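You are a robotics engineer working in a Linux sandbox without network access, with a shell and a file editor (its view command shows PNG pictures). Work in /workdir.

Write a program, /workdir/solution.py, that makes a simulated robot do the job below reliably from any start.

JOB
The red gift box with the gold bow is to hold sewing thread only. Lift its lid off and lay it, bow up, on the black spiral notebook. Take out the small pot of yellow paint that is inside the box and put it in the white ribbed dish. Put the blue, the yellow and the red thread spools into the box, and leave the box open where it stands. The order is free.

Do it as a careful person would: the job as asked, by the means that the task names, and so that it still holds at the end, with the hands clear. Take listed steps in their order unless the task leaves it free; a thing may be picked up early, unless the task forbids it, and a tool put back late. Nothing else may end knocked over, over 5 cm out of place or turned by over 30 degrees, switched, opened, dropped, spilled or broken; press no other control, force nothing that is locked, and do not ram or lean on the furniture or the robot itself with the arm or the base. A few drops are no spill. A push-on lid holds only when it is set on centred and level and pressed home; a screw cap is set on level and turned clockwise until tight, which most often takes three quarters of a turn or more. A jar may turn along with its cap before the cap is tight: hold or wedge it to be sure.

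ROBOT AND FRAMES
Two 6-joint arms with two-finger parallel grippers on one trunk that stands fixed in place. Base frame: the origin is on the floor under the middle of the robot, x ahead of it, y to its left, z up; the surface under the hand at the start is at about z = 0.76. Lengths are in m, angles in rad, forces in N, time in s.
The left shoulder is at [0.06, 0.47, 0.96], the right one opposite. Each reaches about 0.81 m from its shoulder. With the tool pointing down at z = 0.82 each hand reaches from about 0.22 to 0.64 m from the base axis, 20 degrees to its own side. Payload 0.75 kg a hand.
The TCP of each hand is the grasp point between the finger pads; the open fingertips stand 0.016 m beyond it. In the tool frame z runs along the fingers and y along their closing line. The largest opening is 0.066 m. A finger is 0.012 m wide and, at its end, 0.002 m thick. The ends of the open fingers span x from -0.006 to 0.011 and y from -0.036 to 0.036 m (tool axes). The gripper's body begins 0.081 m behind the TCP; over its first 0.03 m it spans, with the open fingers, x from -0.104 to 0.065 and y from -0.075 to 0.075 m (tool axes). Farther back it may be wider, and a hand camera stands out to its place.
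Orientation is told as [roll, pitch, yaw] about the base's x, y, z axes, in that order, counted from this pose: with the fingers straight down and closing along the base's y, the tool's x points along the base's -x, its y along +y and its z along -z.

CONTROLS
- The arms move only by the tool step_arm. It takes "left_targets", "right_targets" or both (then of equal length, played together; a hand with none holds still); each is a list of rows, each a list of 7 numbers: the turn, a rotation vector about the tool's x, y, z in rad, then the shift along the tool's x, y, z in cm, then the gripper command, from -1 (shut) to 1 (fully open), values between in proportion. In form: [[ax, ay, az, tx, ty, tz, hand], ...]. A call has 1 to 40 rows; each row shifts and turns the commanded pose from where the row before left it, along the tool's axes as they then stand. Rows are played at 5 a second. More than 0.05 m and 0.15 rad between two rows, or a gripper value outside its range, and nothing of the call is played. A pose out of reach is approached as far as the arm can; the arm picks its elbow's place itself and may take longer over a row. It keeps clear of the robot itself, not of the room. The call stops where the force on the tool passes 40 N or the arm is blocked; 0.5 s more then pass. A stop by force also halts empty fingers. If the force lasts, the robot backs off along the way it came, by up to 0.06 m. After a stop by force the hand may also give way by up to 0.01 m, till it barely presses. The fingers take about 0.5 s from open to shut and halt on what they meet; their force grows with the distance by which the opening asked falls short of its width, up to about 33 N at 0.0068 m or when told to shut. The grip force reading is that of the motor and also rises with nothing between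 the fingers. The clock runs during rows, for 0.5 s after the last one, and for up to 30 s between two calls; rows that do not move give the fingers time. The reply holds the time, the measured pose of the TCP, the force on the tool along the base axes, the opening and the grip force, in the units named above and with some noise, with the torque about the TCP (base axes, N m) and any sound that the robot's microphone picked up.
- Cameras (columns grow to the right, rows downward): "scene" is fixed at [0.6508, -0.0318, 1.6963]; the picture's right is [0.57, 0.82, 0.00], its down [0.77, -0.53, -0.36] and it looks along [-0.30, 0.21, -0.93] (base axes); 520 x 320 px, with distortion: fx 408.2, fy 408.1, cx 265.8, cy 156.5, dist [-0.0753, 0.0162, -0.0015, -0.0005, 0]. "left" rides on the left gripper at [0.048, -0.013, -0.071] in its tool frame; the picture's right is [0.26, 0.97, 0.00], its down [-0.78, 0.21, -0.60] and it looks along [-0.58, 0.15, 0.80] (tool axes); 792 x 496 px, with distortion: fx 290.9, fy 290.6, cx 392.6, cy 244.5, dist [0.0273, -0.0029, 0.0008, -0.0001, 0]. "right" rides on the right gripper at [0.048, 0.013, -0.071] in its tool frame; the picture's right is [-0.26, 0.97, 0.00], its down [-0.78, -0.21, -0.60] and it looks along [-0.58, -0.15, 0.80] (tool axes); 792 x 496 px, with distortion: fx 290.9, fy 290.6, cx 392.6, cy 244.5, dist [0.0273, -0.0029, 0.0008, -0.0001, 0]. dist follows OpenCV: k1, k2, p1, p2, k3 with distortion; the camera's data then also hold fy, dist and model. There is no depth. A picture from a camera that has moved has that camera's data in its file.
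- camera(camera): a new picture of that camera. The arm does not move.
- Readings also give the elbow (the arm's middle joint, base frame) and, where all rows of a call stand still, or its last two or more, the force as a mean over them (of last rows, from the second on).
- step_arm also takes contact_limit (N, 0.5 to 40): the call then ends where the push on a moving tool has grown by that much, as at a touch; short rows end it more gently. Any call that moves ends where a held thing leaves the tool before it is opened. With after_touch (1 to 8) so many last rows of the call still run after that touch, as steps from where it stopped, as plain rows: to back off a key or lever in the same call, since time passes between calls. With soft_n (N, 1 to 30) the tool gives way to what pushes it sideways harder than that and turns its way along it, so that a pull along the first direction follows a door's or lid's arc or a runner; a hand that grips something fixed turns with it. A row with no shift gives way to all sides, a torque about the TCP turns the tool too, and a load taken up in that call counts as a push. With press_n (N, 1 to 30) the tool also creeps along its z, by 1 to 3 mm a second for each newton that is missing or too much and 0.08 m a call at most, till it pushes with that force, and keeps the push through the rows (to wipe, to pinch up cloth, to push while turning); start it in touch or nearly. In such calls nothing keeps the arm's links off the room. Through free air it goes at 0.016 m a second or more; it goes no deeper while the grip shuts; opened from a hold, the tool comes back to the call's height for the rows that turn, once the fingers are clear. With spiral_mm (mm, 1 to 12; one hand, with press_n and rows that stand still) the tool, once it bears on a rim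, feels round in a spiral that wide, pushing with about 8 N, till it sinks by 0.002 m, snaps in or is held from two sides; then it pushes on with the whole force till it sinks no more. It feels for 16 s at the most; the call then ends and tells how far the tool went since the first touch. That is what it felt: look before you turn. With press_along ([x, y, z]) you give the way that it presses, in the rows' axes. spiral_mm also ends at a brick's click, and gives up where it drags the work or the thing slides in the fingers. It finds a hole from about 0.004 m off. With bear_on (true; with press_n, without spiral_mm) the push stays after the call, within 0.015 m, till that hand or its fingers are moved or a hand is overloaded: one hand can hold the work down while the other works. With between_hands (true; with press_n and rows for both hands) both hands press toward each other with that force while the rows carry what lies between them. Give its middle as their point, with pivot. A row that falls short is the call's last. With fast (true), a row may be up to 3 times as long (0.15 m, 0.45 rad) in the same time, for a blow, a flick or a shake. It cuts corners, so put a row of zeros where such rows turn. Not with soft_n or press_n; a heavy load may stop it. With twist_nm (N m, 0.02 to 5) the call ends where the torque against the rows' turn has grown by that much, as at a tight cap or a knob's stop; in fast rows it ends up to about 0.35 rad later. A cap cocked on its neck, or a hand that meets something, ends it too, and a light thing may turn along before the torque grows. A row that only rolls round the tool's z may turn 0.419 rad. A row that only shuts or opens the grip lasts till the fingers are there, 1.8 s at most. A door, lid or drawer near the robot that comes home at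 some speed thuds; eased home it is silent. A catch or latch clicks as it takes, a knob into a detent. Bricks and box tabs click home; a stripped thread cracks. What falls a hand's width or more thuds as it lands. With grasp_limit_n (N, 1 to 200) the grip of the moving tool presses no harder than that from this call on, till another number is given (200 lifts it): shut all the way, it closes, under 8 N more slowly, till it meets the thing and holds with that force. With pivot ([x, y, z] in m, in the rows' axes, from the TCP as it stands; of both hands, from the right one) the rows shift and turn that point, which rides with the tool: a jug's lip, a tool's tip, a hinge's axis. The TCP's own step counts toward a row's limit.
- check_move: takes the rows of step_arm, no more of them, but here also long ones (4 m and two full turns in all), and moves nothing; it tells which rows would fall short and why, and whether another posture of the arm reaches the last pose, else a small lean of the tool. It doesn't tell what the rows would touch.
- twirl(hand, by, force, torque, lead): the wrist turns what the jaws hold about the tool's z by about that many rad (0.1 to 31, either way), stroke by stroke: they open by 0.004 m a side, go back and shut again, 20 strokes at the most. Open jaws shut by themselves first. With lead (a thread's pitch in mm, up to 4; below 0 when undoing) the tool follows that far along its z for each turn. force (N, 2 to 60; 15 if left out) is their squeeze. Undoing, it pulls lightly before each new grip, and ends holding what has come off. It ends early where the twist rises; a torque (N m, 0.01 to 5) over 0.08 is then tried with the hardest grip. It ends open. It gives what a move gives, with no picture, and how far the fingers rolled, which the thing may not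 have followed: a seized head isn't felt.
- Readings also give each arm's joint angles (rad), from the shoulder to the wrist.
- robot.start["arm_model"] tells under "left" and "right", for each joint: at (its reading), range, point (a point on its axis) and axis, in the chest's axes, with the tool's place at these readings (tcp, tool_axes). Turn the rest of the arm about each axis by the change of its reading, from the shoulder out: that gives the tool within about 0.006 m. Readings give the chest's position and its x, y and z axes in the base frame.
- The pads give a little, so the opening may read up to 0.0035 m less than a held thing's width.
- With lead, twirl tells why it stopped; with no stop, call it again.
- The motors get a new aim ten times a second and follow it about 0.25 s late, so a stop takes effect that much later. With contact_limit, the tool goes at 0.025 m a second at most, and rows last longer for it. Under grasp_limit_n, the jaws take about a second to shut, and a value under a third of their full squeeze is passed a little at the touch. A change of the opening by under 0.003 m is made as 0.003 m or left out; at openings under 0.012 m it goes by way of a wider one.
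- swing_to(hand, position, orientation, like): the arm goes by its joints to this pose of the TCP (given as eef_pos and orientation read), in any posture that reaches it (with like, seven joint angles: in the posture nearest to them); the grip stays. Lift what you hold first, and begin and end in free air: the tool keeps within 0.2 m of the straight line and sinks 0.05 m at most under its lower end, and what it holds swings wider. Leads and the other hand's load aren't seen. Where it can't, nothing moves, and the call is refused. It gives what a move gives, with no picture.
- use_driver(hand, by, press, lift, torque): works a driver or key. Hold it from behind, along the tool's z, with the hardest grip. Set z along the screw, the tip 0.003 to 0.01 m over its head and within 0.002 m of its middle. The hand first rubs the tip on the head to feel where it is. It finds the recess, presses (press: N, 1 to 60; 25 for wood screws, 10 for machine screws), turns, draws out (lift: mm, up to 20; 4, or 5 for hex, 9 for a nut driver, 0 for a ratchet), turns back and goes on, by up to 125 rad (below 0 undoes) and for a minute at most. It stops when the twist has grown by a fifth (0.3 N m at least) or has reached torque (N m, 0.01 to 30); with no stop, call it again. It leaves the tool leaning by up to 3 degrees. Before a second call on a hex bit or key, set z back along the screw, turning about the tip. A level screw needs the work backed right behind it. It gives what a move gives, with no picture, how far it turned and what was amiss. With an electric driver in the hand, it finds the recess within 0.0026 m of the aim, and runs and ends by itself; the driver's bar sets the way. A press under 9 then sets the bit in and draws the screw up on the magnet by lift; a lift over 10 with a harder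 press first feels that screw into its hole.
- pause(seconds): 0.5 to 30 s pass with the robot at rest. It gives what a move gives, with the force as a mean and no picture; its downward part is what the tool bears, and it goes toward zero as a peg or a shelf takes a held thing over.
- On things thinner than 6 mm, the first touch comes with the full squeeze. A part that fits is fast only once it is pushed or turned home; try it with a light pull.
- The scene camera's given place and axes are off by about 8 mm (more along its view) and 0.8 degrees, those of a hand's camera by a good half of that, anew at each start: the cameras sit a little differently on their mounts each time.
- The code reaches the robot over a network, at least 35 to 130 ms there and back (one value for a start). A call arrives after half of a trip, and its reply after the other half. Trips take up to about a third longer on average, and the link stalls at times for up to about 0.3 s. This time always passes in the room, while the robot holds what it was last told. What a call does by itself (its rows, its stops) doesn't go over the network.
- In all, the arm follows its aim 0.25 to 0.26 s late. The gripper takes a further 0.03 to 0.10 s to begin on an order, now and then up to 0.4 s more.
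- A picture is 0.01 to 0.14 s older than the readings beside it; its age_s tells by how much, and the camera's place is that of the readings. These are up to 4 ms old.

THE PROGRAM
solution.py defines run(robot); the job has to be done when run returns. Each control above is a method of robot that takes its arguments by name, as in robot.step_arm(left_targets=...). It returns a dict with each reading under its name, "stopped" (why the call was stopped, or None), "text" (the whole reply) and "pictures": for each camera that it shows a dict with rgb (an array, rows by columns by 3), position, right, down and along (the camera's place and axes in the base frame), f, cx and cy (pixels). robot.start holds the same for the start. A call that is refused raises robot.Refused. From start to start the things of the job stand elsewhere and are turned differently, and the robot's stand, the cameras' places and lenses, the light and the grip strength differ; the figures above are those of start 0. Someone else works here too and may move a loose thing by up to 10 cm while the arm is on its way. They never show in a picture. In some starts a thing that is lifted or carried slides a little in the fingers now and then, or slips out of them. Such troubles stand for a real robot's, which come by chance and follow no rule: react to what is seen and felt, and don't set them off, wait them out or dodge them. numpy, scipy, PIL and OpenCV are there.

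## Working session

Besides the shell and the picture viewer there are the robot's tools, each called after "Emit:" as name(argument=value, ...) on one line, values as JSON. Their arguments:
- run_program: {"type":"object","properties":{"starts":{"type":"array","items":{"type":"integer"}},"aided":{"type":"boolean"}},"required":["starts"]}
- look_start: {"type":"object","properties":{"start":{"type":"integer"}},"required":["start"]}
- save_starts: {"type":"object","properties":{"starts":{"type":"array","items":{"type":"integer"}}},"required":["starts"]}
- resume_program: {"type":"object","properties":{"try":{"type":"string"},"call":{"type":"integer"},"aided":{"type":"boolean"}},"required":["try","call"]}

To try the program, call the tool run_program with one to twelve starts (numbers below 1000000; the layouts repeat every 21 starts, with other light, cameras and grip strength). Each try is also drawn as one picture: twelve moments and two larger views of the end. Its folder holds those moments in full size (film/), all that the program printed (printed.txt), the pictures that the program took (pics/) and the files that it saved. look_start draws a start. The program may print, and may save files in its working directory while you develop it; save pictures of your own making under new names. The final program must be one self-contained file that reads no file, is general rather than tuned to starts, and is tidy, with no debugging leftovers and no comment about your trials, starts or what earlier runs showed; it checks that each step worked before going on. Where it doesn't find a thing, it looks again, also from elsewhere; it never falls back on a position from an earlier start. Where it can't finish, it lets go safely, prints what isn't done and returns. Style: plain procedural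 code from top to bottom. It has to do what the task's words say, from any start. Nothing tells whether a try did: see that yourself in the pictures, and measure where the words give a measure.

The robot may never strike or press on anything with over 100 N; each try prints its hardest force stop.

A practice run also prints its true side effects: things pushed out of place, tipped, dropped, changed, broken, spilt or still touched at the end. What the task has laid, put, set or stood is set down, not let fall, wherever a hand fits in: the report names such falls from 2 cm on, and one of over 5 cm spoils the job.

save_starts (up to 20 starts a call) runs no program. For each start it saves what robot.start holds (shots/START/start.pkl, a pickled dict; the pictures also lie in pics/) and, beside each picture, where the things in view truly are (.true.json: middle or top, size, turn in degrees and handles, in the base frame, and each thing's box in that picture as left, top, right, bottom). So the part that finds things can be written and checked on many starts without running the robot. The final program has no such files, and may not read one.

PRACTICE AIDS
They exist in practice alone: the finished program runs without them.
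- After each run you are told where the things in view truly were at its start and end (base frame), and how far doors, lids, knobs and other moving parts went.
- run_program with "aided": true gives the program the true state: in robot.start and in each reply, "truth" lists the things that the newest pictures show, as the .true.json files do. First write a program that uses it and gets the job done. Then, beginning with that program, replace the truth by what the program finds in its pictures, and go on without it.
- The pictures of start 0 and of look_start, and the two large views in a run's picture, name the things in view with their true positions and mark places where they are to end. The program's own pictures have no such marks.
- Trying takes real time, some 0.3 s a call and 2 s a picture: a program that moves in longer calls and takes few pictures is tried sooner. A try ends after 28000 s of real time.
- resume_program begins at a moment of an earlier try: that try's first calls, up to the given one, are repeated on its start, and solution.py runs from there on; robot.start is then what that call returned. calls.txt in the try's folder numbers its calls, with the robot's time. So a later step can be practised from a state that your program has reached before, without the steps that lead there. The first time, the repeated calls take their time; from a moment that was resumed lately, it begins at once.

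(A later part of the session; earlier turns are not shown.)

View /workdir/view/s.png

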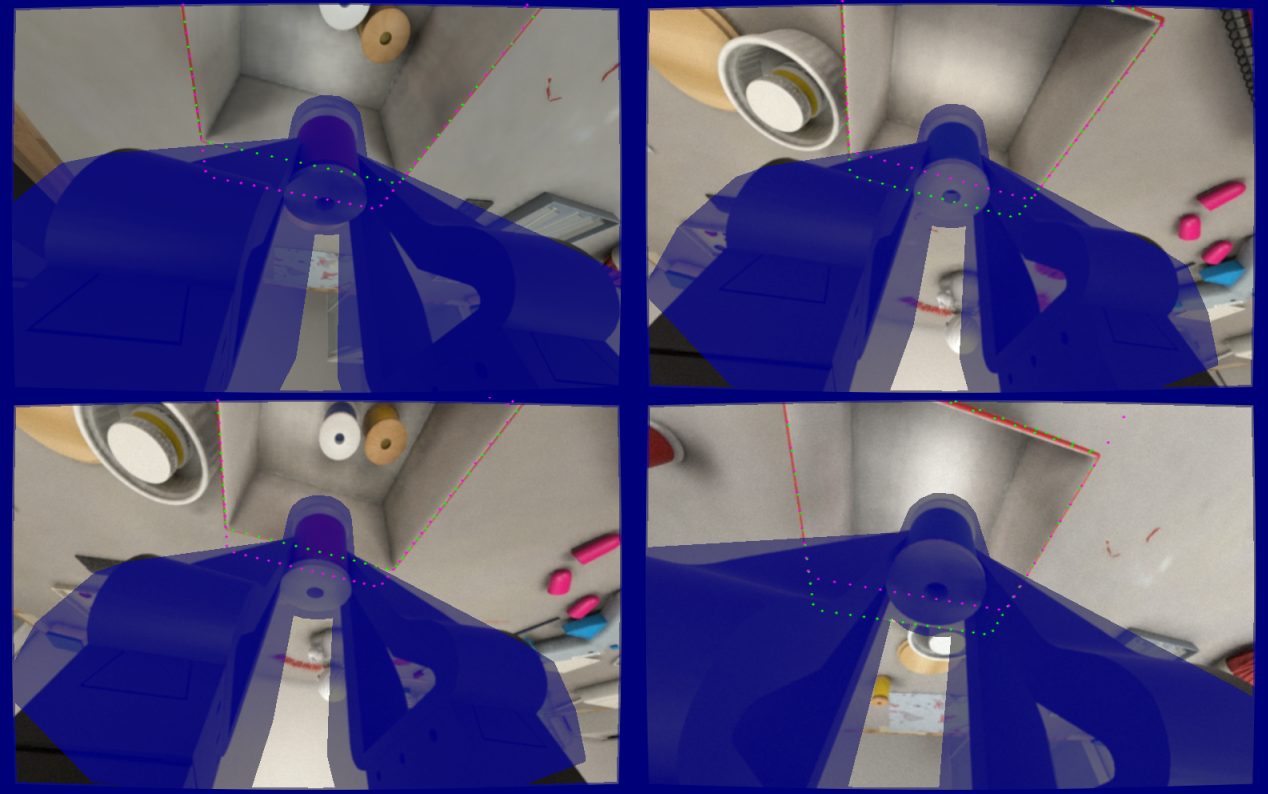

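```bash
cd /workdir; ls; wc -l src/*.py; cat src/10_head.py src/20_arm.py
```

```text
build.sh
dev
keep
mont.py
pics
runs
shots
solution.py
src
start0
tr.py
view
  130 src/10_head.py
  208 src/20_arm.py
   87 src/30_cal.py
  339 src/40_things.py
  128 src/50_plan.py
  315 src/60_act.py
 1207 total
"""Open the red gift box, move its paint pot to the dish and put the three thread spools into it.

Both arms first calibrate themselves from their own pictures. Things are then found by laying
their known outlines over the hand cameras' pictures. Every move of a thing is planned against a
model of the hand, looked at from close up, and checked afterwards.

Lengths are in m and angles in rad. A pose is a 4 x 4 matrix in the base frame.
"""
import itertools
from contextlib import contextmanager
from types import SimpleNamespace

import cv2
import numpy as np
from scipy.optimize import least_squares
from scipy.spatial.transform import Rotation

UP = np.array([0.0, 0.0, 1.0])
DOWN = np.diag([-1.0, 1.0, -1.0])
TABLE = 0.76
CRUISE = 0.95
WORK_AREA = ((0.18, 0.72), (-0.42, 0.55))
WIDEST = 0.066
PAD = np.array([0.003, 0.0, 0.008])
LINK = 0.306
WRIST_BEHIND_TCP = 0.2
EASY_REACH = 0.572
WRIST_REACH = 0.59
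JOINTS = [0, 1, 3, 4, 5, 6]
FRICTION = np.radians([0.12, 1.25, 0.45, 0.2, 0.3, 0.15])
PLAIN = 0.7
SLANT = 0.7
MOST_STEPS = 50
MOST_FAILURES = 6

# How far off an arm may be: its six joints, its base's tilt and place, its camera's axes and place.
ERROR_SPREAD = np.r_[np.radians([1.2, 0.5, 0.5, 3.0, 2.0, 4.0, 0.25, 0.25]), [0.004] * 3,
                     np.radians([0.4] * 3), [0.004] * 3]

# Sections of a finger in mm: the tool's z, its least and greatest x, and its thickness along y.
FINGER = [(15, 0, 6, 2), (8, -3, 9, 5), (2, -6, 10, 8), (-4, -8, 11, 10.5), (-10, -10, 12, 13),
          (-16, -13, 14, 15.5), (-22, -15, 16, 18), (-28, -18, 17, 21), (-34, -20, 18, 24), (-40, -22, 22, 27),
          (-46, -24, 25, 27), (-52, -26, 27, 27), (-58, -22, 22, 31), (-64, -18, 18, 31)]

# Undersides of the left hand's body and cameras in mm: from and to in the tool's x and y, and its z.
BODY = [(-21, 21, -74, 74, -70), (-38, 30, -79, 79, -84), (30, 46, -25, 0, -72), (46, 62, -25, 0, -80),
        (-114, -60, -30, 30, -94), (40, 50, -40, 40, -107), (40, 40, -30, 30, -140), (40, 40, -30, 30, -180)]

# Places, headings and tilts (degrees) of the left hand's overview; the right hand's are mirrored.
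PARK = ((0.26, 0.40, 1.03), 0, 0)
SURVEY = [((0.24, 0.14, 1.03), 0, 0), ((0.30, 0.00, 1.02), 25, 0), ((0.40, 0.10, 1.00), -25, 0),
          ((0.46, 0.14, 0.98), -55, 12), ((0.40, 0.16, 0.96), -5, 28), ((0.42, 0.32, 0.96), -65, 15),
          ((0.36, 0.30, 1.02), 10, -10)]


class Trouble(Exception):
    """A step did not go as planned."""


@contextmanager
def attempt():
    """Report trouble in the steps within, and go on after them."""
    try:
        yield
    except Trouble as trouble:
        print(f"Trouble: {trouble}.")


# ---------------------------------------------------------------- geometry

def turn(vector):
    return cv2.Rodrigues(np.asarray(vector, float))[0]


def turn_between(start, end):
    return Rotation.from_matrix(end[:3, :3] @ start[:3, :3].T).as_rotvec()


def frame(rotation=np.eye(3), position=(0.0, 0.0, 0.0)):
    pose = np.eye(4)
    pose[:3, :3], pose[:3, 3] = rotation, position
    return pose


def shifted(pose, by):
    return frame(pose[:3, :3], pose[:3, 3] + by)


def at_height(pose, height):
    return shifted(pose, (height - pose[2, 3]) * UP)


def apply(poses, points):
    return points @ np.swapaxes(poses[..., :3, :3], -1, -2) + poses[..., None, :3, 3]


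def unit(vectors):
    return vectors / (np.linalg.norm(vectors, axis=-1, keepdims=True) + 1e-12)


def wrap(angle):
    return (angle + np.pi) % (2 * np.pi) - np.pi


def hand_pose(position, yaw, tilt=0.0):
    """The fingers close along a level line and point down, tilted toward the heading yaw."""
    return frame(turn(yaw * UP) @ turn([0.0, -tilt, 0.0]) @ DOWN, position)


def tilt_of(pose):
    return np.arccos(np.clip(pose[2, 2], -1, 1))


def yaw_of(pose):
    return np.arctan2(pose[1, 0], pose[0, 0])


def grid(*axes):
    return np.stack(np.meshgrid(*axes, indexing="ij"), axis=-1).reshape(-1, len(axes))


def poses_at(places, rotations):
    """Every place with every rotation."""
    poses = np.tile(np.eye(4), (len(places), len(rotations), 1, 1))
    poses[..., :3, :3], poses[..., :3, 3] = rotations, np.asarray(places)[:, None]
    return poses.reshape(-1, 4, 4)


def spins(count):
    return np.array([turn(2 * np.pi * k / count * UP) for k in range(count)])


# ---------------------------------------------------------------- arms

def make_arm(start, name):
    model = start["arm_model"][name]
    chest = np.array(start["chest position"])
    points = np.array(model["point"])[JOINTS] + chest
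    axes = Rotation.from_matrix(np.array(model["tool_axes"]).T).as_matrix()
    return SimpleNamespace(
        name=name, side=1 if name == "left" else -1, shoulder=points[1], points=points,
        axes=unit(np.array(model["axis"])[JOINTS]), at=np.array(model["at"])[JOINTS],
        home=frame(axes, model["tcp"] + chest), error=np.zeros(len(ERROR_SPREAD)),
        cast=np.zeros(3), slack=np.zeros(6), stretch=EASY_REACH, grip=1.0, held=None, parked=False)


def kinematics(arm, joints, error=np.zeros(len(ERROR_SPREAD))):
    """The tool's pose and its Jacobian at these joint readings."""
    tilt = turn([error[6], error[7], 0.0])
    link = frame(tilt, arm.shoulder - tilt @ arm.shoulder + error[8:11])
    axes, points = [], []
    for axis, point, angle in zip(arm.axes, arm.points, joints - arm.at + error[:6]):
        axes.append(link[:3, :3] @ axis)
        points.append(link[:3, :3] @ point + link[:3, 3])
        rotation = turn(axis * angle)
        link = link @ frame(rotation, point - rotation @ point)
    tool = link @ arm.home
    return tool, np.vstack([np.cross(axes, tool[:3, 3] - points).T, np.transpose(axes)])


def joints_for(arm, pose, joints, error=np.zeros(len(ERROR_SPREAD)), free=np.ones(6)):
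    """The joint readings for a pose. Where not all joints are free, the place counts more than the turn."""
    weights = np.array([1, 1, 1, 0.05, 0.05, 0.05])
    for _ in range(6):
        tool, jacobian = kinematics(arm, joints, error)
        miss = weights * np.r_[pose[:3, 3] - tool[:3, 3], turn_between(tool, pose)]
        jacobian = weights[:, None] * jacobian * free
        step = np.linalg.solve(jacobian.T @ jacobian + 1e-7 * np.eye(6), jacobian.T @ miss)
        joints = joints + np.clip(step, -0.2, 0.2)
    return joints


def take_readings(cell, reply):
    for arm in cell.arms:
        rotation = Rotation.from_euler("xyz", reply[arm.name + "_orientation"]).as_matrix() @ DOWN
        read = frame(rotation, reply[arm.name + "_eef_pos"])
        arm.joints = joints_for(arm, read, np.array(reply[arm.name + "_joint angles"])[JOINTS])
        arm.width = reply[arm.name + "_width"]


def tool_pose(arm):
    return kinematics(arm, arm.joints, arm.error)[0]


def wrist_way(arm, poses):
    """The way from the shoulder to the wrist."""
    return poses[..., :3, 3] - WRIST_BEHIND_TCP * poses[..., :3, 2] - arm.shoulder - arm.error[8:11]


def reach_of(arm, poses):
    return np.linalg.norm(wrist_way(arm, poses), axis=-1)


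def wrist_angles(arm, poses):
    """The sine of the wrist's bend down from the forearm's line, and its roll."""
    way = wrist_way(arm, poses)
    side, share = unit(np.cross(UP, way)), np.minimum(reach_of(arm, poses) / (2 * LINK), 1)[:, None]
    forearm = share * unit(way) + np.sqrt(1 - share ** 2) * np.cross(side, unit(way))
    hinge = np.cross(forearm, poses[:, :3, 2])
    return np.sum(hinge * side, 1), np.abs(np.arctan2(*np.einsum("ni,nij->jn", hinge, poses[:, :3, :2])))


def leaned(arm, pose, pivot, stretch):
    """The pose, leaned about the pivot toward the shoulder till the wrist is no farther out than stretch."""
    step = turn(0.005 * unit(np.cross(UP, arm.shoulder - pivot)))
    for _ in range(200):
        if reach_of(arm, pose) <= stretch:
            break
        pose = frame(step, pivot - step @ pivot) @ pose
    return pose


def lean_and_yaw(arm, pose):
    """An orientation as a lean off the vertical and a yaw that the wrist reaches without unwinding."""
    across = np.cross(-UP, pose[:3, 2])
    lean = unit(across) * np.arctan2(np.linalg.norm(across), -pose[2, 2])
    level = turn(-lean) @ pose[:3, :3] @ DOWN
    dx, dy, _ = wrist_way(arm, pose)
    bearing = np.arctan2(dy, dx)
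    return lean, bearing + wrap(np.arctan2(level[1, 0], level[0, 0]) - bearing)


def poses_between(arm, start, end, step):
    (lean0, yaw0), (lean1, yaw1) = lean_and_yaw(arm, start), lean_and_yaw(arm, end)
    way = end[:3, 3] - start[:3, 3]
    count = int(max(np.linalg.norm(way) / step, (np.linalg.norm(lean1 - lean0) + abs(yaw1 - yaw0)) / 0.1)) + 1
    return [frame(turn(lean0 + t * (lean1 - lean0)) @ turn((yaw0 + t * (yaw1 - yaw0)) * UP) @ DOWN,
                  start[:3, 3] + t * way) for t in np.arange(1, count + 1) / count]


def play(cell, arm, rows):
    """Play the rows, and tell why they were stopped if they were."""
    for first in range(0, len(rows), 40):
        try:
            reply = cell.robot.step_arm(**{arm.name + "_targets": rows[first:first + 40]})
        except cell.robot.Refused as refusal:
            return str(refusal)
        take_readings(cell, reply)
        if reply["stopped"]:
            return reply["stopped"]


def still_rows(arm, count):
    return [[0.0] * 6 + [arm.grip]] * count


def joint_path(arm, end, step):
    """The joints on the straight way to a pose. The sticky shoulder is spared a small reversal."""
    poses = [leaned(arm, pose, pose[:3, 3], arm.stretch) for pose in poses_between(arm, tool_pose(arm), end, step)]
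    for free in (np.ones(6), np.array([1, 0, 1, 1, 1, 1])):
        path = [arm.joints]
        for pose in poses:
            path.append(joints_for(arm, pose, path[-1], arm.error, free))
        shoulder = np.array(path)[:, 1] - arm.joints[1]
        if shoulder[-1] * arm.slack[1] > 0 or np.abs(shoulder).max() > 0.012:
            break
    return path


def move(cell, arm, end, step=0.025, rest=1):
    """Go straight to a true pose. A joint that reverses gets the slack of its friction added."""
    arm.parked = False
    for _ in range(4):
        path, rows = joint_path(arm, end, step), []
        aim = kinematics(arm, arm.joints + arm.slack)[0]
        for before, joints in zip(path, path[1:]):
            arm.slack = np.clip(arm.slack + 6 * (joints - before), -FRICTION, FRICTION)
            last, aim = aim, kinematics(arm, joints + arm.slack)[0]
            change = np.linalg.inv(last) @ aim
            rotation, shift = Rotation.from_matrix(change[:3, :3]).as_rotvec(), change[:3, 3]
            parts = int(max(np.linalg.norm(rotation) / 0.145, np.linalg.norm(shift) / 0.048)) + 1
            rows += [[*(rotation / parts).tolist(), *(100 * shift / parts).tolist(), arm.grip]] * parts
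        stopped = play(cell, arm, rows + still_rows(arm, rest))
        if not stopped:
            return
        arm.slack = np.zeros(6)
        print(' . stopped', stopped[:150], 'reach %.3f' % reach_of(arm, tool_pose(arm)))  # DEV
        # In a nearly stretched arm the joints' friction alone can read as the force that stops a call.
        if "force" not in stopped or reach_of(arm, tool_pose(arm)) < EASY_REACH + 0.003:
            break
    raise Trouble(f"the {arm.name} arm stopped: {stopped}")


def grip_for(width):
    return float(np.clip(2 * width / WIDEST - 1, -1, 1))


def set_opening(cell, arm, width):
    arm.grip = grip_for(width)
    play(cell, arm, still_rows(arm, 3))


def rise(cell, arm, height):
    """Go straight up, at first in short steps that keep the hand on its line."""
    start = tool_pose(arm)
    for level in (start[2, 3] + 0.008, start[2, 3] + 0.022, start[2, 3] + 0.04):
        if level < height and level < CRUISE - 0.02:
            move(cell, arm, at_height(start, level), step=0.008)
    if start[2, 3] < height - 0.005:
        move(cell, arm, at_height(start, height))


def lower(cell, arm, pose):
    """Go down to the pose in steps, till there or till something bears the hand. Tell how far above it ends."""
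    def above():
        return tool_pose(arm)[2, 3] - pose[2, 3]

    behind = 0.0
    for height in (0.045, 0.025, 0.012, 0.005, 0.001, 0.0):
        if above() > height + 0.0015:
            move(cell, arm, shifted(pose, height * UP), step=0.012)
            behind = behind + above() - height if above() - height > 0.003 else 0.0
            if behind > 0.013:
                break
    return above()


def overview_pose(arm, place, heading, tilt):
    return hand_pose(np.multiply(place, [1, arm.side, 1]), arm.side * np.radians(heading), np.radians(tilt))


def park(cell, arm):
    if not arm.parked:
        rise(cell, arm, CRUISE)
        arm.stretch = EASY_REACH
        move(cell, arm, overview_pose(arm, *PARK), step=0.04)
        arm.parked = True


def travel(cell, arm, end, height=CRUISE, stretch=EASY_REACH):
    """Have the other arm make room, and go to the pose over everything."""
    park(cell, cell.arms[arm.side > 0])
    rise(cell, arm, height)
    arm.stretch = max(stretch, EASY_REACH)
    step = 0.025 if arm.held else 0.04
    if end[2, 3] < height - 0.005:
        move(cell, arm, at_height(end, height), step)
    move(cell, arm, end, step, rest=4)
```

```bash
cd /workdir; cat src/30_cal.py src/40_things.py
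```

```text
# ---------------------------------------------------------------- pictures and calibration

def take_view(cell, arm):
    """A picture of the arm's camera, freed of lens distortion."""
    picture = cell.robot.camera(camera=arm.name)["pictures"][arm.name]
    lens = np.array([[picture["f"], 0, picture["cx"]], [0, picture.get("fy", picture["f"]), picture["cy"]], [0, 0, 1]])
    axes = Rotation.from_matrix(np.transpose([picture["right"], picture["down"], picture["along"]])).as_matrix()
    rgb = cv2.undistort(np.ascontiguousarray(picture["rgb"]), lens, np.array(picture.get("dist", [0] * 5), float))
    mount = np.linalg.inv(kinematics(arm, arm.joints)[0]) @ frame(axes, picture["position"])
    return SimpleNamespace(arm=arm, rgb=rgb, lens=lens, joints=arm.joints, width=arm.width, mount=mount)


def camera_pose(view, error):
    mount = frame(turn(error[11:14]) @ view.mount[:3, :3], view.mount[:3, 3] + error[14:17])
    return kinematics(view.arm, view.joints, error)[0] @ mount


def colour_cast(views):
    """The tint that the mostly grey room has in these pictures, as logarithms."""
    colours = np.concatenate([view.rgb[::8, ::8].reshape(-1, 3) for view in views]).astype(float)
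    colours = np.log(colours[(colours.min(1) > 50) & (colours.max(1) < 250)])
    return np.median(colours - colours.mean(1, keepdims=True), axis=0)


def features(view):
    grey = cv2.cvtColor(view.rgb, cv2.COLOR_RGB2GRAY)
    grey = np.clip(grey * (160 / max(np.percentile(grey, 80), 1)), 0, 255).astype(np.uint8)
    fingers = cv2.morphologyEx((grey < 45).astype(np.uint8), cv2.MORPH_OPEN, np.ones((15, 15), np.uint8))
    free = 1 - cv2.dilate(fingers, np.ones((9, 9), np.uint8))
    spots, codes = cv2.SIFT_create(1500, contrastThreshold=0.015).detectAndCompute(grey, free)
    if len(spots) < 2:
        return np.zeros((0, 3)), np.zeros((0, 128))
    rays = np.array([[*spot.pt, 1.0] for spot in spots]) @ np.linalg.inv(view.lens).T
    return rays, np.sqrt(codes / codes.sum(1, keepdims=True))


def shared_rays(first, second):
    """The rays of the features that two pictures share."""
    if min(len(first[0]), len(second[0])) < 15:
        return np.zeros((0, 2, 3))
    apart = np.sqrt(np.maximum(2 - 2 * first[1] @ second[1].T, 0))
    nearest, two = apart.argmin(1), np.partition(apart, 1, axis=1)
    sure = (two[:, 0] < 0.8 * two[:, 1]) & (apart.argmin(0)[nearest] == np.arange(len(nearest)))
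    pairs = np.stack([first[0][sure], second[0][nearest[sure]]], axis=1)
    if len(pairs) < 15:
        return pairs[:0]
    good = cv2.findEssentialMat(pairs[:, 0, :2].copy(), pairs[:, 1, :2].copy(), np.eye(3),
                                cv2.USAC_MAGSAC, 0.999, 0.004)[1]
    return pairs[good[:, 0] > 0] if good is not None and good.sum() >= 12 else pairs[:0]


def calibrate(cell, views):
    """Find the arms' errors with which the rays of shared features meet; tell how many then do."""
    found = [features(view) for view in views]
    links, rays = [], []
    for i, j in itertools.combinations(range(len(views)), 2):
        pairs = cell.random.permutation(shared_rays(found[i], found[j]))[:80]
        links += [(i, j)] * len(pairs)
        rays += list(pairs)
    if not links:
        return 0
    links, rays = np.array(links), np.array(rays)

    def errors(scaled):
        return dict(zip((arm.name for arm in cell.arms), scaled.reshape(2, -1) * ERROR_SPREAD))

    def pixels_off(scaled):
        cameras = np.array([camera_pose(view, errors(scaled)[view.arm.name]) for view in views])[links]
        ways = np.einsum("nkij,nkj->nki", cameras[:, :, :3, :3], rays)
        normals = np.cross(ways[:, ::-1], (cameras[:, 0, :3, 3] - cameras[:, 1, :3, 3])[:, None])
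        slopes = np.einsum("nkji,nkj->nki", cameras[:, :, :3, :2], normals)
        return views[0].lens[0, 0] * np.sum(ways[:, 0] * normals[:, 0], 1) / np.linalg.norm(slopes, axis=(1, 2))

    def residuals(scaled, soft):
        off = pixels_off(scaled)
        return np.r_[np.sign(off) * np.sqrt(np.log1p((off / soft) ** 2)), scaled]

    scaled = np.zeros(2 * len(ERROR_SPREAD))
    for soft in (12.0, 4.0, 1.5, 0.6):
        scaled = least_squares(residuals, scaled, args=(soft,), max_nfev=10).x
    for arm in cell.arms:
        arm.error = errors(scaled)[arm.name]
    met = links[np.abs(pixels_off(scaled)) < 1.0]
    owners = np.array([view.arm.side for view in views])[met].sum(1)
    return min(np.sum(owners == kind) for kind in (-2, 0, 2))


# ---------------------------------------------------------------- what the things look like

def edge(points, outward, channel, contrast, front, back=np.zeros(3), thickness=1.0, reverse=-1.0):
    """Points on a contour, across which a channel drops by about this contrast on the way outward.

    It shows where the face with the normal front looks at the camera and the one with back does not.
    Reverse tells how much a rise counts, as where a white thing lies in the hand's shadow.
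    """
    points, outward, front, back = np.broadcast_arrays(points, outward, front, back)
    blur = 1.0 if channel == "light" else 1.6
    return SimpleNamespace(points=points.reshape(-1, 3), outward=blur * unit(outward).reshape(-1, 3),
                           faces=np.reshape([front, back], (2, -1, 3)), channel=channel,
                           contrast=contrast, thickness=thickness, reverse=reverse)


def joined(*edges):
    first = vars(edges[0])
    return SimpleNamespace(**{**first, **{key: np.concatenate([vars(one)[key] for one in edges], axis=-2)
                                          for key in ("points", "outward", "faces")}})


def circle(count, start=0.0):
    angles = start + np.arange(count) * 2 * np.pi / count
    return np.c_[np.cos(angles), np.sin(angles), np.zeros(count)]


def rectangle(half_x, half_y, count):
    """For each pair of opposite sides, points along them and their normals."""
    normals = circle(4)[:, None]
    along = np.cross(UP, normals) * np.linspace(-0.92, 0.92, count)[:, None]
    return [((normals + along)[first::2] * [half_x, half_y, 0], normals[first::2]) for first in (0, 1)]


def flanks(sides, turned, radius, heights, channel, contrast):
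    """The upright contours of a body, between faces that are turned this far to both sides."""
    around = circle(sides, turned)
    points = radius * around + np.multiply.outer(heights, UP)[:, None]
    faces = np.array([circle(sides), circle(sides, 2 * turned)])[:, None]
    return edge(points, around, channel, contrast, faces, faces[::-1])


def end_outline(radius, height, channel, contrast, **options):
    """The contour of a round body's end: its far half where the end shows, and else its near half."""
    around, end = circle(20), np.sign(height) * UP
    points = radius * around + height * UP
    return joined(edge(points, around + end, channel, contrast, end, around, **options),
                  edge(points, around + end, channel, contrast, around, end))


def spool_edges(colour, flange, flange_thickness):
    """The edges of a spool that stands, and of one that lies."""
    around, ends = circle(20), np.array([UP, -UP])[:, None]
    near_side = around - 0.15 * ends
    sides = flanks(12, np.pi / 12, 0.0122, [-0.009, -0.003, 0.003, 0.009], colour, 0.3)
    thread = joined(edge(0.014 * around + (0.0215 - flange_thickness) * ends, ends - around, colour, 0.3, ends, -near_side),
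                    edge(0.012 * around - 0.0155 * ends, around - ends, colour, 0.3, near_side, -ends))
    standing = [edge(0.014 * around + 0.0213 * ends, around, flange, 0.1, ends, near_side, reverse=0.6),
                edge(0.003 * circle(8) + 0.0215 * ends, circle(8), "light", -0.2, ends, thickness=0.002),
                joined(sides, thread)]
    lying = [flanks(12, np.pi / 12, 0.0122, np.linspace(-0.013, 0.013, 8), colour, 0.3), thread,
             *(end_outline(0.014, height, flange, 0.1, thickness=0.002, reverse=0.6) for height in (0.0213, -0.0213))]
    return standing, lying


def pot_edges():
    """The edges of the pot as it stands, and as it lies."""
    around = circle(24)
    near_side = around - 0.15 * UP
    standing = [edge(0.0205 * circle(32) + 0.022 * UP, circle(32), "light", 0.08, UP, reverse=0.6),
                joined(flanks(12, np.pi / 12, 0.0213, [-0.001, 0.002, 0.005], "yellow", 0.4),
                       edge(0.021 * around + 0.0078 * UP, UP - around, "yellow", 0.4, near_side),
                       edge(0.021 * around[::2] - 0.0035 * UP, around[::2] - UP, "yellow", 0.4, near_side[::2]))]
    lying = [end_outline(0.0205, 0.022, "light", 0.08, reverse=0.6),
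             end_outline(0.021, -0.0222, "yellow", 0.3, thickness=0.001),
             edge(0.0205 * around + 0.0125 * UP, UP, "light", -0.15, around, thickness=0.0005),
             edge(0.019 * around + 0.0078 * UP, UP, "yellow", 0.4, around),
             flanks(12, np.pi / 12, 0.019, np.linspace(0.0, 0.005, 5), "yellow", 0.4)]
    return standing, lying


def dish_edges():
    return [edge(radius * circle(32) + 0.023 * UP, way * circle(32), "light", 0.15, UP, thickness=0.002)
            for radius, way in ((0.045, 1), (0.0405, -1))]


def notebook_edges():
    return [joined(edge(points + 0.0065 * UP, normals + UP, "light", -0.4, UP, normals),
                   edge(points - 0.0045 * UP, normals - UP, "light", -0.4, normals))
            for points, normals in rectangle(0.0775, 0.105, 14)]


def lid_edges():
    sides = circle(2)[:, None]
    ribbon = 0.0094 * sides + np.outer(np.r_[-65:-24:8, 25:66:8], [0, 0.001, 0])
    corners = flanks(4, np.pi / 4, 0.0695 * np.sqrt(2), [-0.01, 0.0, 0.01], "red", 0.3)
    top = [edge(points + 0.014 * UP, normals + UP, "red", 0.3, UP, normals) for points, normals in rectangle(0.0695, 0.0695, 10)]
    return [joined(*top, corners), edge(ribbon + 0.0145 * UP, sides, "yellow", 0.4, UP, thickness=0.006)]


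def box_edges():
    pairs = rectangle(0.0647, 0.0647, 14)
    corners = flanks(4, np.pi / 4, 0.0655 * np.sqrt(2), np.linspace(-0.04, 0.04, 5), "red", 0.3)
    foot = [edge(points[:, ::2] - 0.0485 * UP, normals - UP, "red", 0.3, normals) for points, normals in pairs]
    rim = [edge(points + 0.0485 * UP, -normals, "red", 0.12, UP, thickness=0.0) for points, normals in pairs]
    return [*rim, joined(*foot, corners)]


def make_things():
    """Each thing's frame lies in its middle, and half is half its size.

    A hollow thing has a wall and a floor. One that is to be moved has a home, the heights at which
    the pads may hold it, its width there, and the openings with which to go round it and to let it go.
    """
    def thing(name, half, edges, lying_edges=None, proof=0.6, is_round=False, colour=None, wall=0.0, floor=0.0,
              home=None, holds=(), width=0.0, openings=()):
        return SimpleNamespace(name=name, half=np.array(half), edges=edges, lying_edges=lying_edges or edges,
                               proof=proof, is_round=is_round, colour=colour, wall=wall, floor=floor,
                               home=home, holds=holds, width=width, openings=openings,
                               pose=None, known=False, grasp=None, relayed=False, fell=False, failures=0)

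    def spool(colour, *flange):
        return thing(colour + " spool", (0.014, 0.014, 0.0215), *spool_edges(colour, *flange), is_round=True,
                     colour=colour, home=box, holds=(0.004, 0.008), width=0.022, openings=(0.04, 0.036))

    box = thing("box", (0.0655, 0.0655, 0.0485), box_edges(), wall=0.0035, floor=0.004)
    notebook = thing("notebook", (0.0775, 0.105, 0.0065), notebook_edges())
    dish = thing("dish", (0.045, 0.045, 0.023), dish_edges(), is_round=True, wall=0.006, floor=0.008)
    lid = thing("lid", (0.0695, 0.0695, 0.0145), lid_edges(),
                home=notebook, holds=(0.027,), width=0.016, openings=(0.04, 0.04))
    pot = thing("pot", (0.022, 0.022, 0.0225), *pot_edges(), is_round=True, colour="yellow",
                home=dish, holds=(0.005, 0.009, 0.0125, 0.016), width=0.04, openings=(0.052, 0.048))
    things = [lid, pot, spool("blue", "light", 0.0028), spool("yellow", "warm", 0.0045), spool("red", "light", 0.0028),
              box, notebook, dish]
    return {one.name: one for one in things}


def hull_points(thing, heights=(-1, 1)):
    """Points round the thing's side, at these shares of its half height."""
    around = circle(16) if thing.is_round else circle(16) / np.abs(circle(16)).max(1, keepdims=True)
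    return np.concatenate([(around + height * UP) * thing.half for height in heights])


def finger_points(width):
    """Points on the outer faces of both fingers, in the tool's frame."""
    z, back, front, outside = 0.001 * np.array(FINGER).T
    points = [np.c_[back + share * (front - back), side * (outside + width / 2), z]
              for side in (1, -1) for share in (0.0, 0.5, 1.0)]
    return np.reshape(points, (2, -1, 3))


# ---------------------------------------------------------------- finding things

def pixels(view, points):
    """Where points of the camera's frame lie in the picture."""
    flat = points @ view.lens.T
    return flat[..., :2] / np.maximum(flat[..., 2:], 1e-3)


def prepare(view, hiding=()):
    """Split the picture into channels, blank where the fingers or these bodies hide the room."""
    view.camera = camera_pose(view, view.arm.error)
    tool = kinematics(view.arm, view.joints, view.arm.error)[0]
    hidden = (view.rgb.max(2) == 0).astype(np.uint8)
    fingers = finger_points(view.width)
    inner = fingers * [1, 0, 1] + np.sign(fingers) * [0, view.width / 2, 0]
    for body in [*np.concatenate([fingers, inner], axis=1), *hiding]:
        outline = pixels(view, apply(np.linalg.inv(view.camera) @ tool, body))
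        cv2.fillConvexPoly(hidden, cv2.convexHull(outline.astype(np.int32)), 1)
    balanced = cv2.GaussianBlur((view.rgb / np.exp(view.arm.cast)).astype(np.float32), (0, 0), 0.6)
    red, green, blue = np.log(balanced + 12).transpose(2, 0, 1)
    blank = np.where(cv2.dilate(hidden, np.ones((7, 7), np.uint8)), np.float32("nan"), np.float32(0))
    view.channels = {"light": blank + (red + green + blue) / 3,
                     "warm": blank + red - blue,
                     "red": blank + np.maximum(red - green - 0.7 * np.abs(green - blue) - 0.03, 0),
                     "yellow": blank + np.maximum(np.minimum(red, green) - blue - 0.2, 0),
                     "blue": blank + 1.5 * np.maximum(blue - np.maximum(red - 0.15, green) - 0.05, 0)}
    view.sight = np.full(np.array(red.shape) // 2, np.inf, np.float32)
    return view


def limit_sight(cell, thing, view):
    """Note for every second pixel at which depth the box or its lid would hide the thing."""
    view.sight[:] = np.inf
    rows, columns = 2 * np.indices(view.sight.shape)
    rays = np.stack([columns, rows, np.ones_like(rows)], axis=-1) @ np.linalg.inv(view.lens).T
    for one in others(cell, thing):
        if one.name in ("box", "lid"):
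            eye = np.linalg.inv(one.pose) @ view.camera
            crossings = (np.array([-one.half, one.half]) - eye[:3, 3])[:, None, None] / (rays @ eye[:3, :3].T)
            entries, leaves = crossings.min(0), crossings.max(0).min(-1)
            stops = np.where((entries.argmax(-1) == 2) & bool(one.wall), leaves, entries.max(-1))
            view.sight = np.minimum(view.sight, np.where(entries.max(-1) < leaves, stops + 0.005, np.inf), dtype=np.float32)


def projections_of(view, poses):
    return (view.lens @ np.linalg.inv(view.camera)[:3] @ poses).astype(np.float32)


def sample(view, channel, projections, points):
    rows = projections.reshape(-1, 4) @ np.c_[points, np.ones(len(points))].T.astype(np.float32)
    u, v, depth = rows.reshape(len(projections), 3, -1).transpose(1, 0, 2)
    depth = np.maximum(depth, 1e-4)
    values = cv2.remap(view.channels[channel], u / depth, v / depth, cv2.INTER_LINEAR, borderValue=float("nan"))
    values[depth > cv2.remap(view.sight, 0.5 * u / depth, 0.5 * v / depth, cv2.INTER_NEAREST)] = np.nan
    return values


def match(thing, poses, view, gap):
    """How well the picture shows the thing at each pose, from 0 to 1, sampled this far beside its edges."""
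    projections = projections_of(view, poses)
    eyes = np.einsum("nji,nj->ni", poses[:, :3, :3], view.camera[:3, 3] - poses[:, :3, 3])
    total, count = 0.0, 0.0
    for one in thing.edges if is_upright(poses[0]) else thing.lying_edges:
        front, back = (eyes @ face.T > np.sum(face * one.points, 1) for face in one.faces)
        drop = (sample(view, one.channel, projections, one.points - min(gap, one.thickness) * one.outward)
                - sample(view, one.channel, projections, one.points + gap * one.outward))
        shown = front & ~back & np.isfinite(drop)
        hits = np.tanh(drop / one.contrast)
        hits = np.where(shown, np.maximum(hits, -one.reverse * hits), 0).sum(1)
        shown = shown.sum(1)
        total, count = total + shown * np.log(np.maximum(hits / np.maximum(shown, 1), 0) + 0.03), count + shown
    return np.exp(total / np.maximum(count, 1)) * count / (count + 5)


def evidence(thing, poses, views, gap):
    return np.concatenate([sum(match(thing, poses[first:first + 2000], view, gap) ** 2 for view in views)
                           for first in range(0, len(poses), 2000)])


def nudged(pose, steps, axes):
    """The pose after each of these shifts along and turns about the axes of a frame."""
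    moves = np.tile(np.eye(4), (len(steps), 1, 1))
    moves[:, :3, 3], moves[:, :3, :3] = steps[:, :3], Rotation.from_rotvec(steps[:, 3:]).as_matrix()
    return axes @ moves @ (np.linalg.inv(axes) @ pose)


def coarseness(thing):
    return 0.14 * thing.half[0] + 0.002


def refine(cell, thing, pose, views, spread):
    """The best pose near this one. Spread tells how far it may shift along and turn about the base's axes."""
    axes, widest = frame(position=pose[:3, 3]), max(spread[:3])
    finest = min(0.001, 0.005 * min(np.linalg.norm((view.camera - pose)[:3, 3]) for view in views))
    steps = cell.random.standard_normal((1500, 6))
    for gap in np.geomspace(min(0.8 * coarseness(thing), widest), finest, 12):
        score = evidence(thing, nudged(pose, steps * spread, axes), views, gap)
        best = steps[np.argsort(-score / (1 + 0.02 * np.sum(steps ** 2, 1)))[:20]]
        steps = (best.mean(0) + 0.22 * cell.random.standard_normal((250, 20)) @ (best - best.mean(0))
                 + 0.25 * gap / widest * cell.random.standard_normal((250, 6)))
    return nudged(pose, best.mean(0)[None] * spread, axes)[0]


def sureness(thing, pose, views):
    """How well the two best pictures show the thing."""
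    return np.mean(np.sort([match(thing, pose[None], view, 0.0018)[0] for view in views])[-2:])


def is_upright(pose):
    return abs(pose[2, 2]) > 0.9


def has_toppled(thing):
    return thing.is_round and not is_upright(thing.pose)


def refine_at_rest(cell, thing, pose, views):
    """Refine the pose of a thing that rests. Its height and tilt are left alone where one picture is all."""
    several = len(views) > 1
    shift = max(0.005, 0.6 * coarseness(thing)) if several else 0.003
    tilt = 0.08 * (several and thing.name == "lid")
    yaw = 0.0 if thing.is_round and is_upright(pose) else 0.15 if thing.is_round else 0.05 if several else 0.02
    return refine(cell, thing, pose, views, np.array([shift, shift, 0.004 if several else 0.0005, tilt, tilt, yaw]))


def resting_ways(thing):
    """Ever less likely ways in which the thing may rest: its rotations, and the heights of its middle."""
    radius, height = thing.half[0], thing.half[2]
    if thing.name == "lid":
        yield spins(30)[:15], [height + 0.071, height + 0.013]
        yield spins(30)[:15], [height + 0.097, height]
        yield [yaw @ turn(0.55 * way) for yaw in spins(24)[:12] for way in circle(4)], [height + 0.04]
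    elif not thing.is_round:
        yield spins(36)[:18], [height]
    elif not thing.home:
        yield spins(1), [height]
    else:
        yield spins(1), [height + 0.002, height + 0.011]
        yield spins(16)[:16 if thing.name == "pot" else 8] @ turn([0.0, np.pi / 2, 0.0]), [radius + 0.002, radius + 0.011]


def shows_colour(thing, places, view):
    projections = projections_of(view, poses_at(places, spins(1)))
    return np.concatenate([np.any(sample(view, thing.colour, part, 0.8 * hull_points(thing, [0])) > 0.25, axis=1)
                           for part in np.array_split(projections, 10)])


def likely_poses(cell, thing, views, rotations, heights):
    """The few poses in the work area, with these rotations and heights, at which the thing roughly shows."""
    places = grid(*(np.arange(low, high, coarseness(thing)) for low, high in WORK_AREA), TABLE + np.array(heights))
    if thing.colour:
        coloured = np.any([shows_colour(thing, places, view) for view in views], axis=0)
        places = places[coloured & (room_at(cell, thing, places) > 0.3 * thing.half[0])]
    if not len(places):
        return []
    poses = poses_at(places, rotations)
    score, likely = evidence(thing, poses, views, coarseness(thing)), []
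    for _ in range(6):
        likely.append(poses[np.argmax(score)])
        score[np.linalg.norm(poses[:, :3, 3] - likely[-1][:3, 3], axis=1) < 0.012] = 0
    return likely


def candidates(cell, thing, views):
    """Where these pictures may show the thing, as sureness and pose, the surest first."""
    def fitted(start):
        pose = refine_at_rest(cell, thing, start, views)
        return sureness(thing, pose, views), pose

    for view in views:
        limit_sight(cell, thing, view)
    fits = [fitted(thing.pose)] if thing.pose is not None else []
    for rotations, heights in resting_ways(thing):
        if any(sure > (thing.proof if thing.known else PLAIN) for sure, _ in fits):
            break
        fits += [fitted(start) for start in likely_poses(cell, thing, views, rotations, heights)]
    return sorted(fits, key=lambda fit: -fit[0])


def search(cell, thing, views):
    """Note the thing's pose if these pictures show it, and tell whether they do."""
    sure, pose = [*candidates(cell, thing, views), (0.0, np.eye(4))][0]
    print(' . search', thing.name, int(thing.known), len(views), np.round(pose[:3, 3], 4), 'tilt %.0f' % np.degrees(tilt_of(pose)), 'sure %.2f' % sure)  # DEV
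    thing.known = sure > thing.proof
    if thing.known:
        thing.pose = pose
    return thing.known
```

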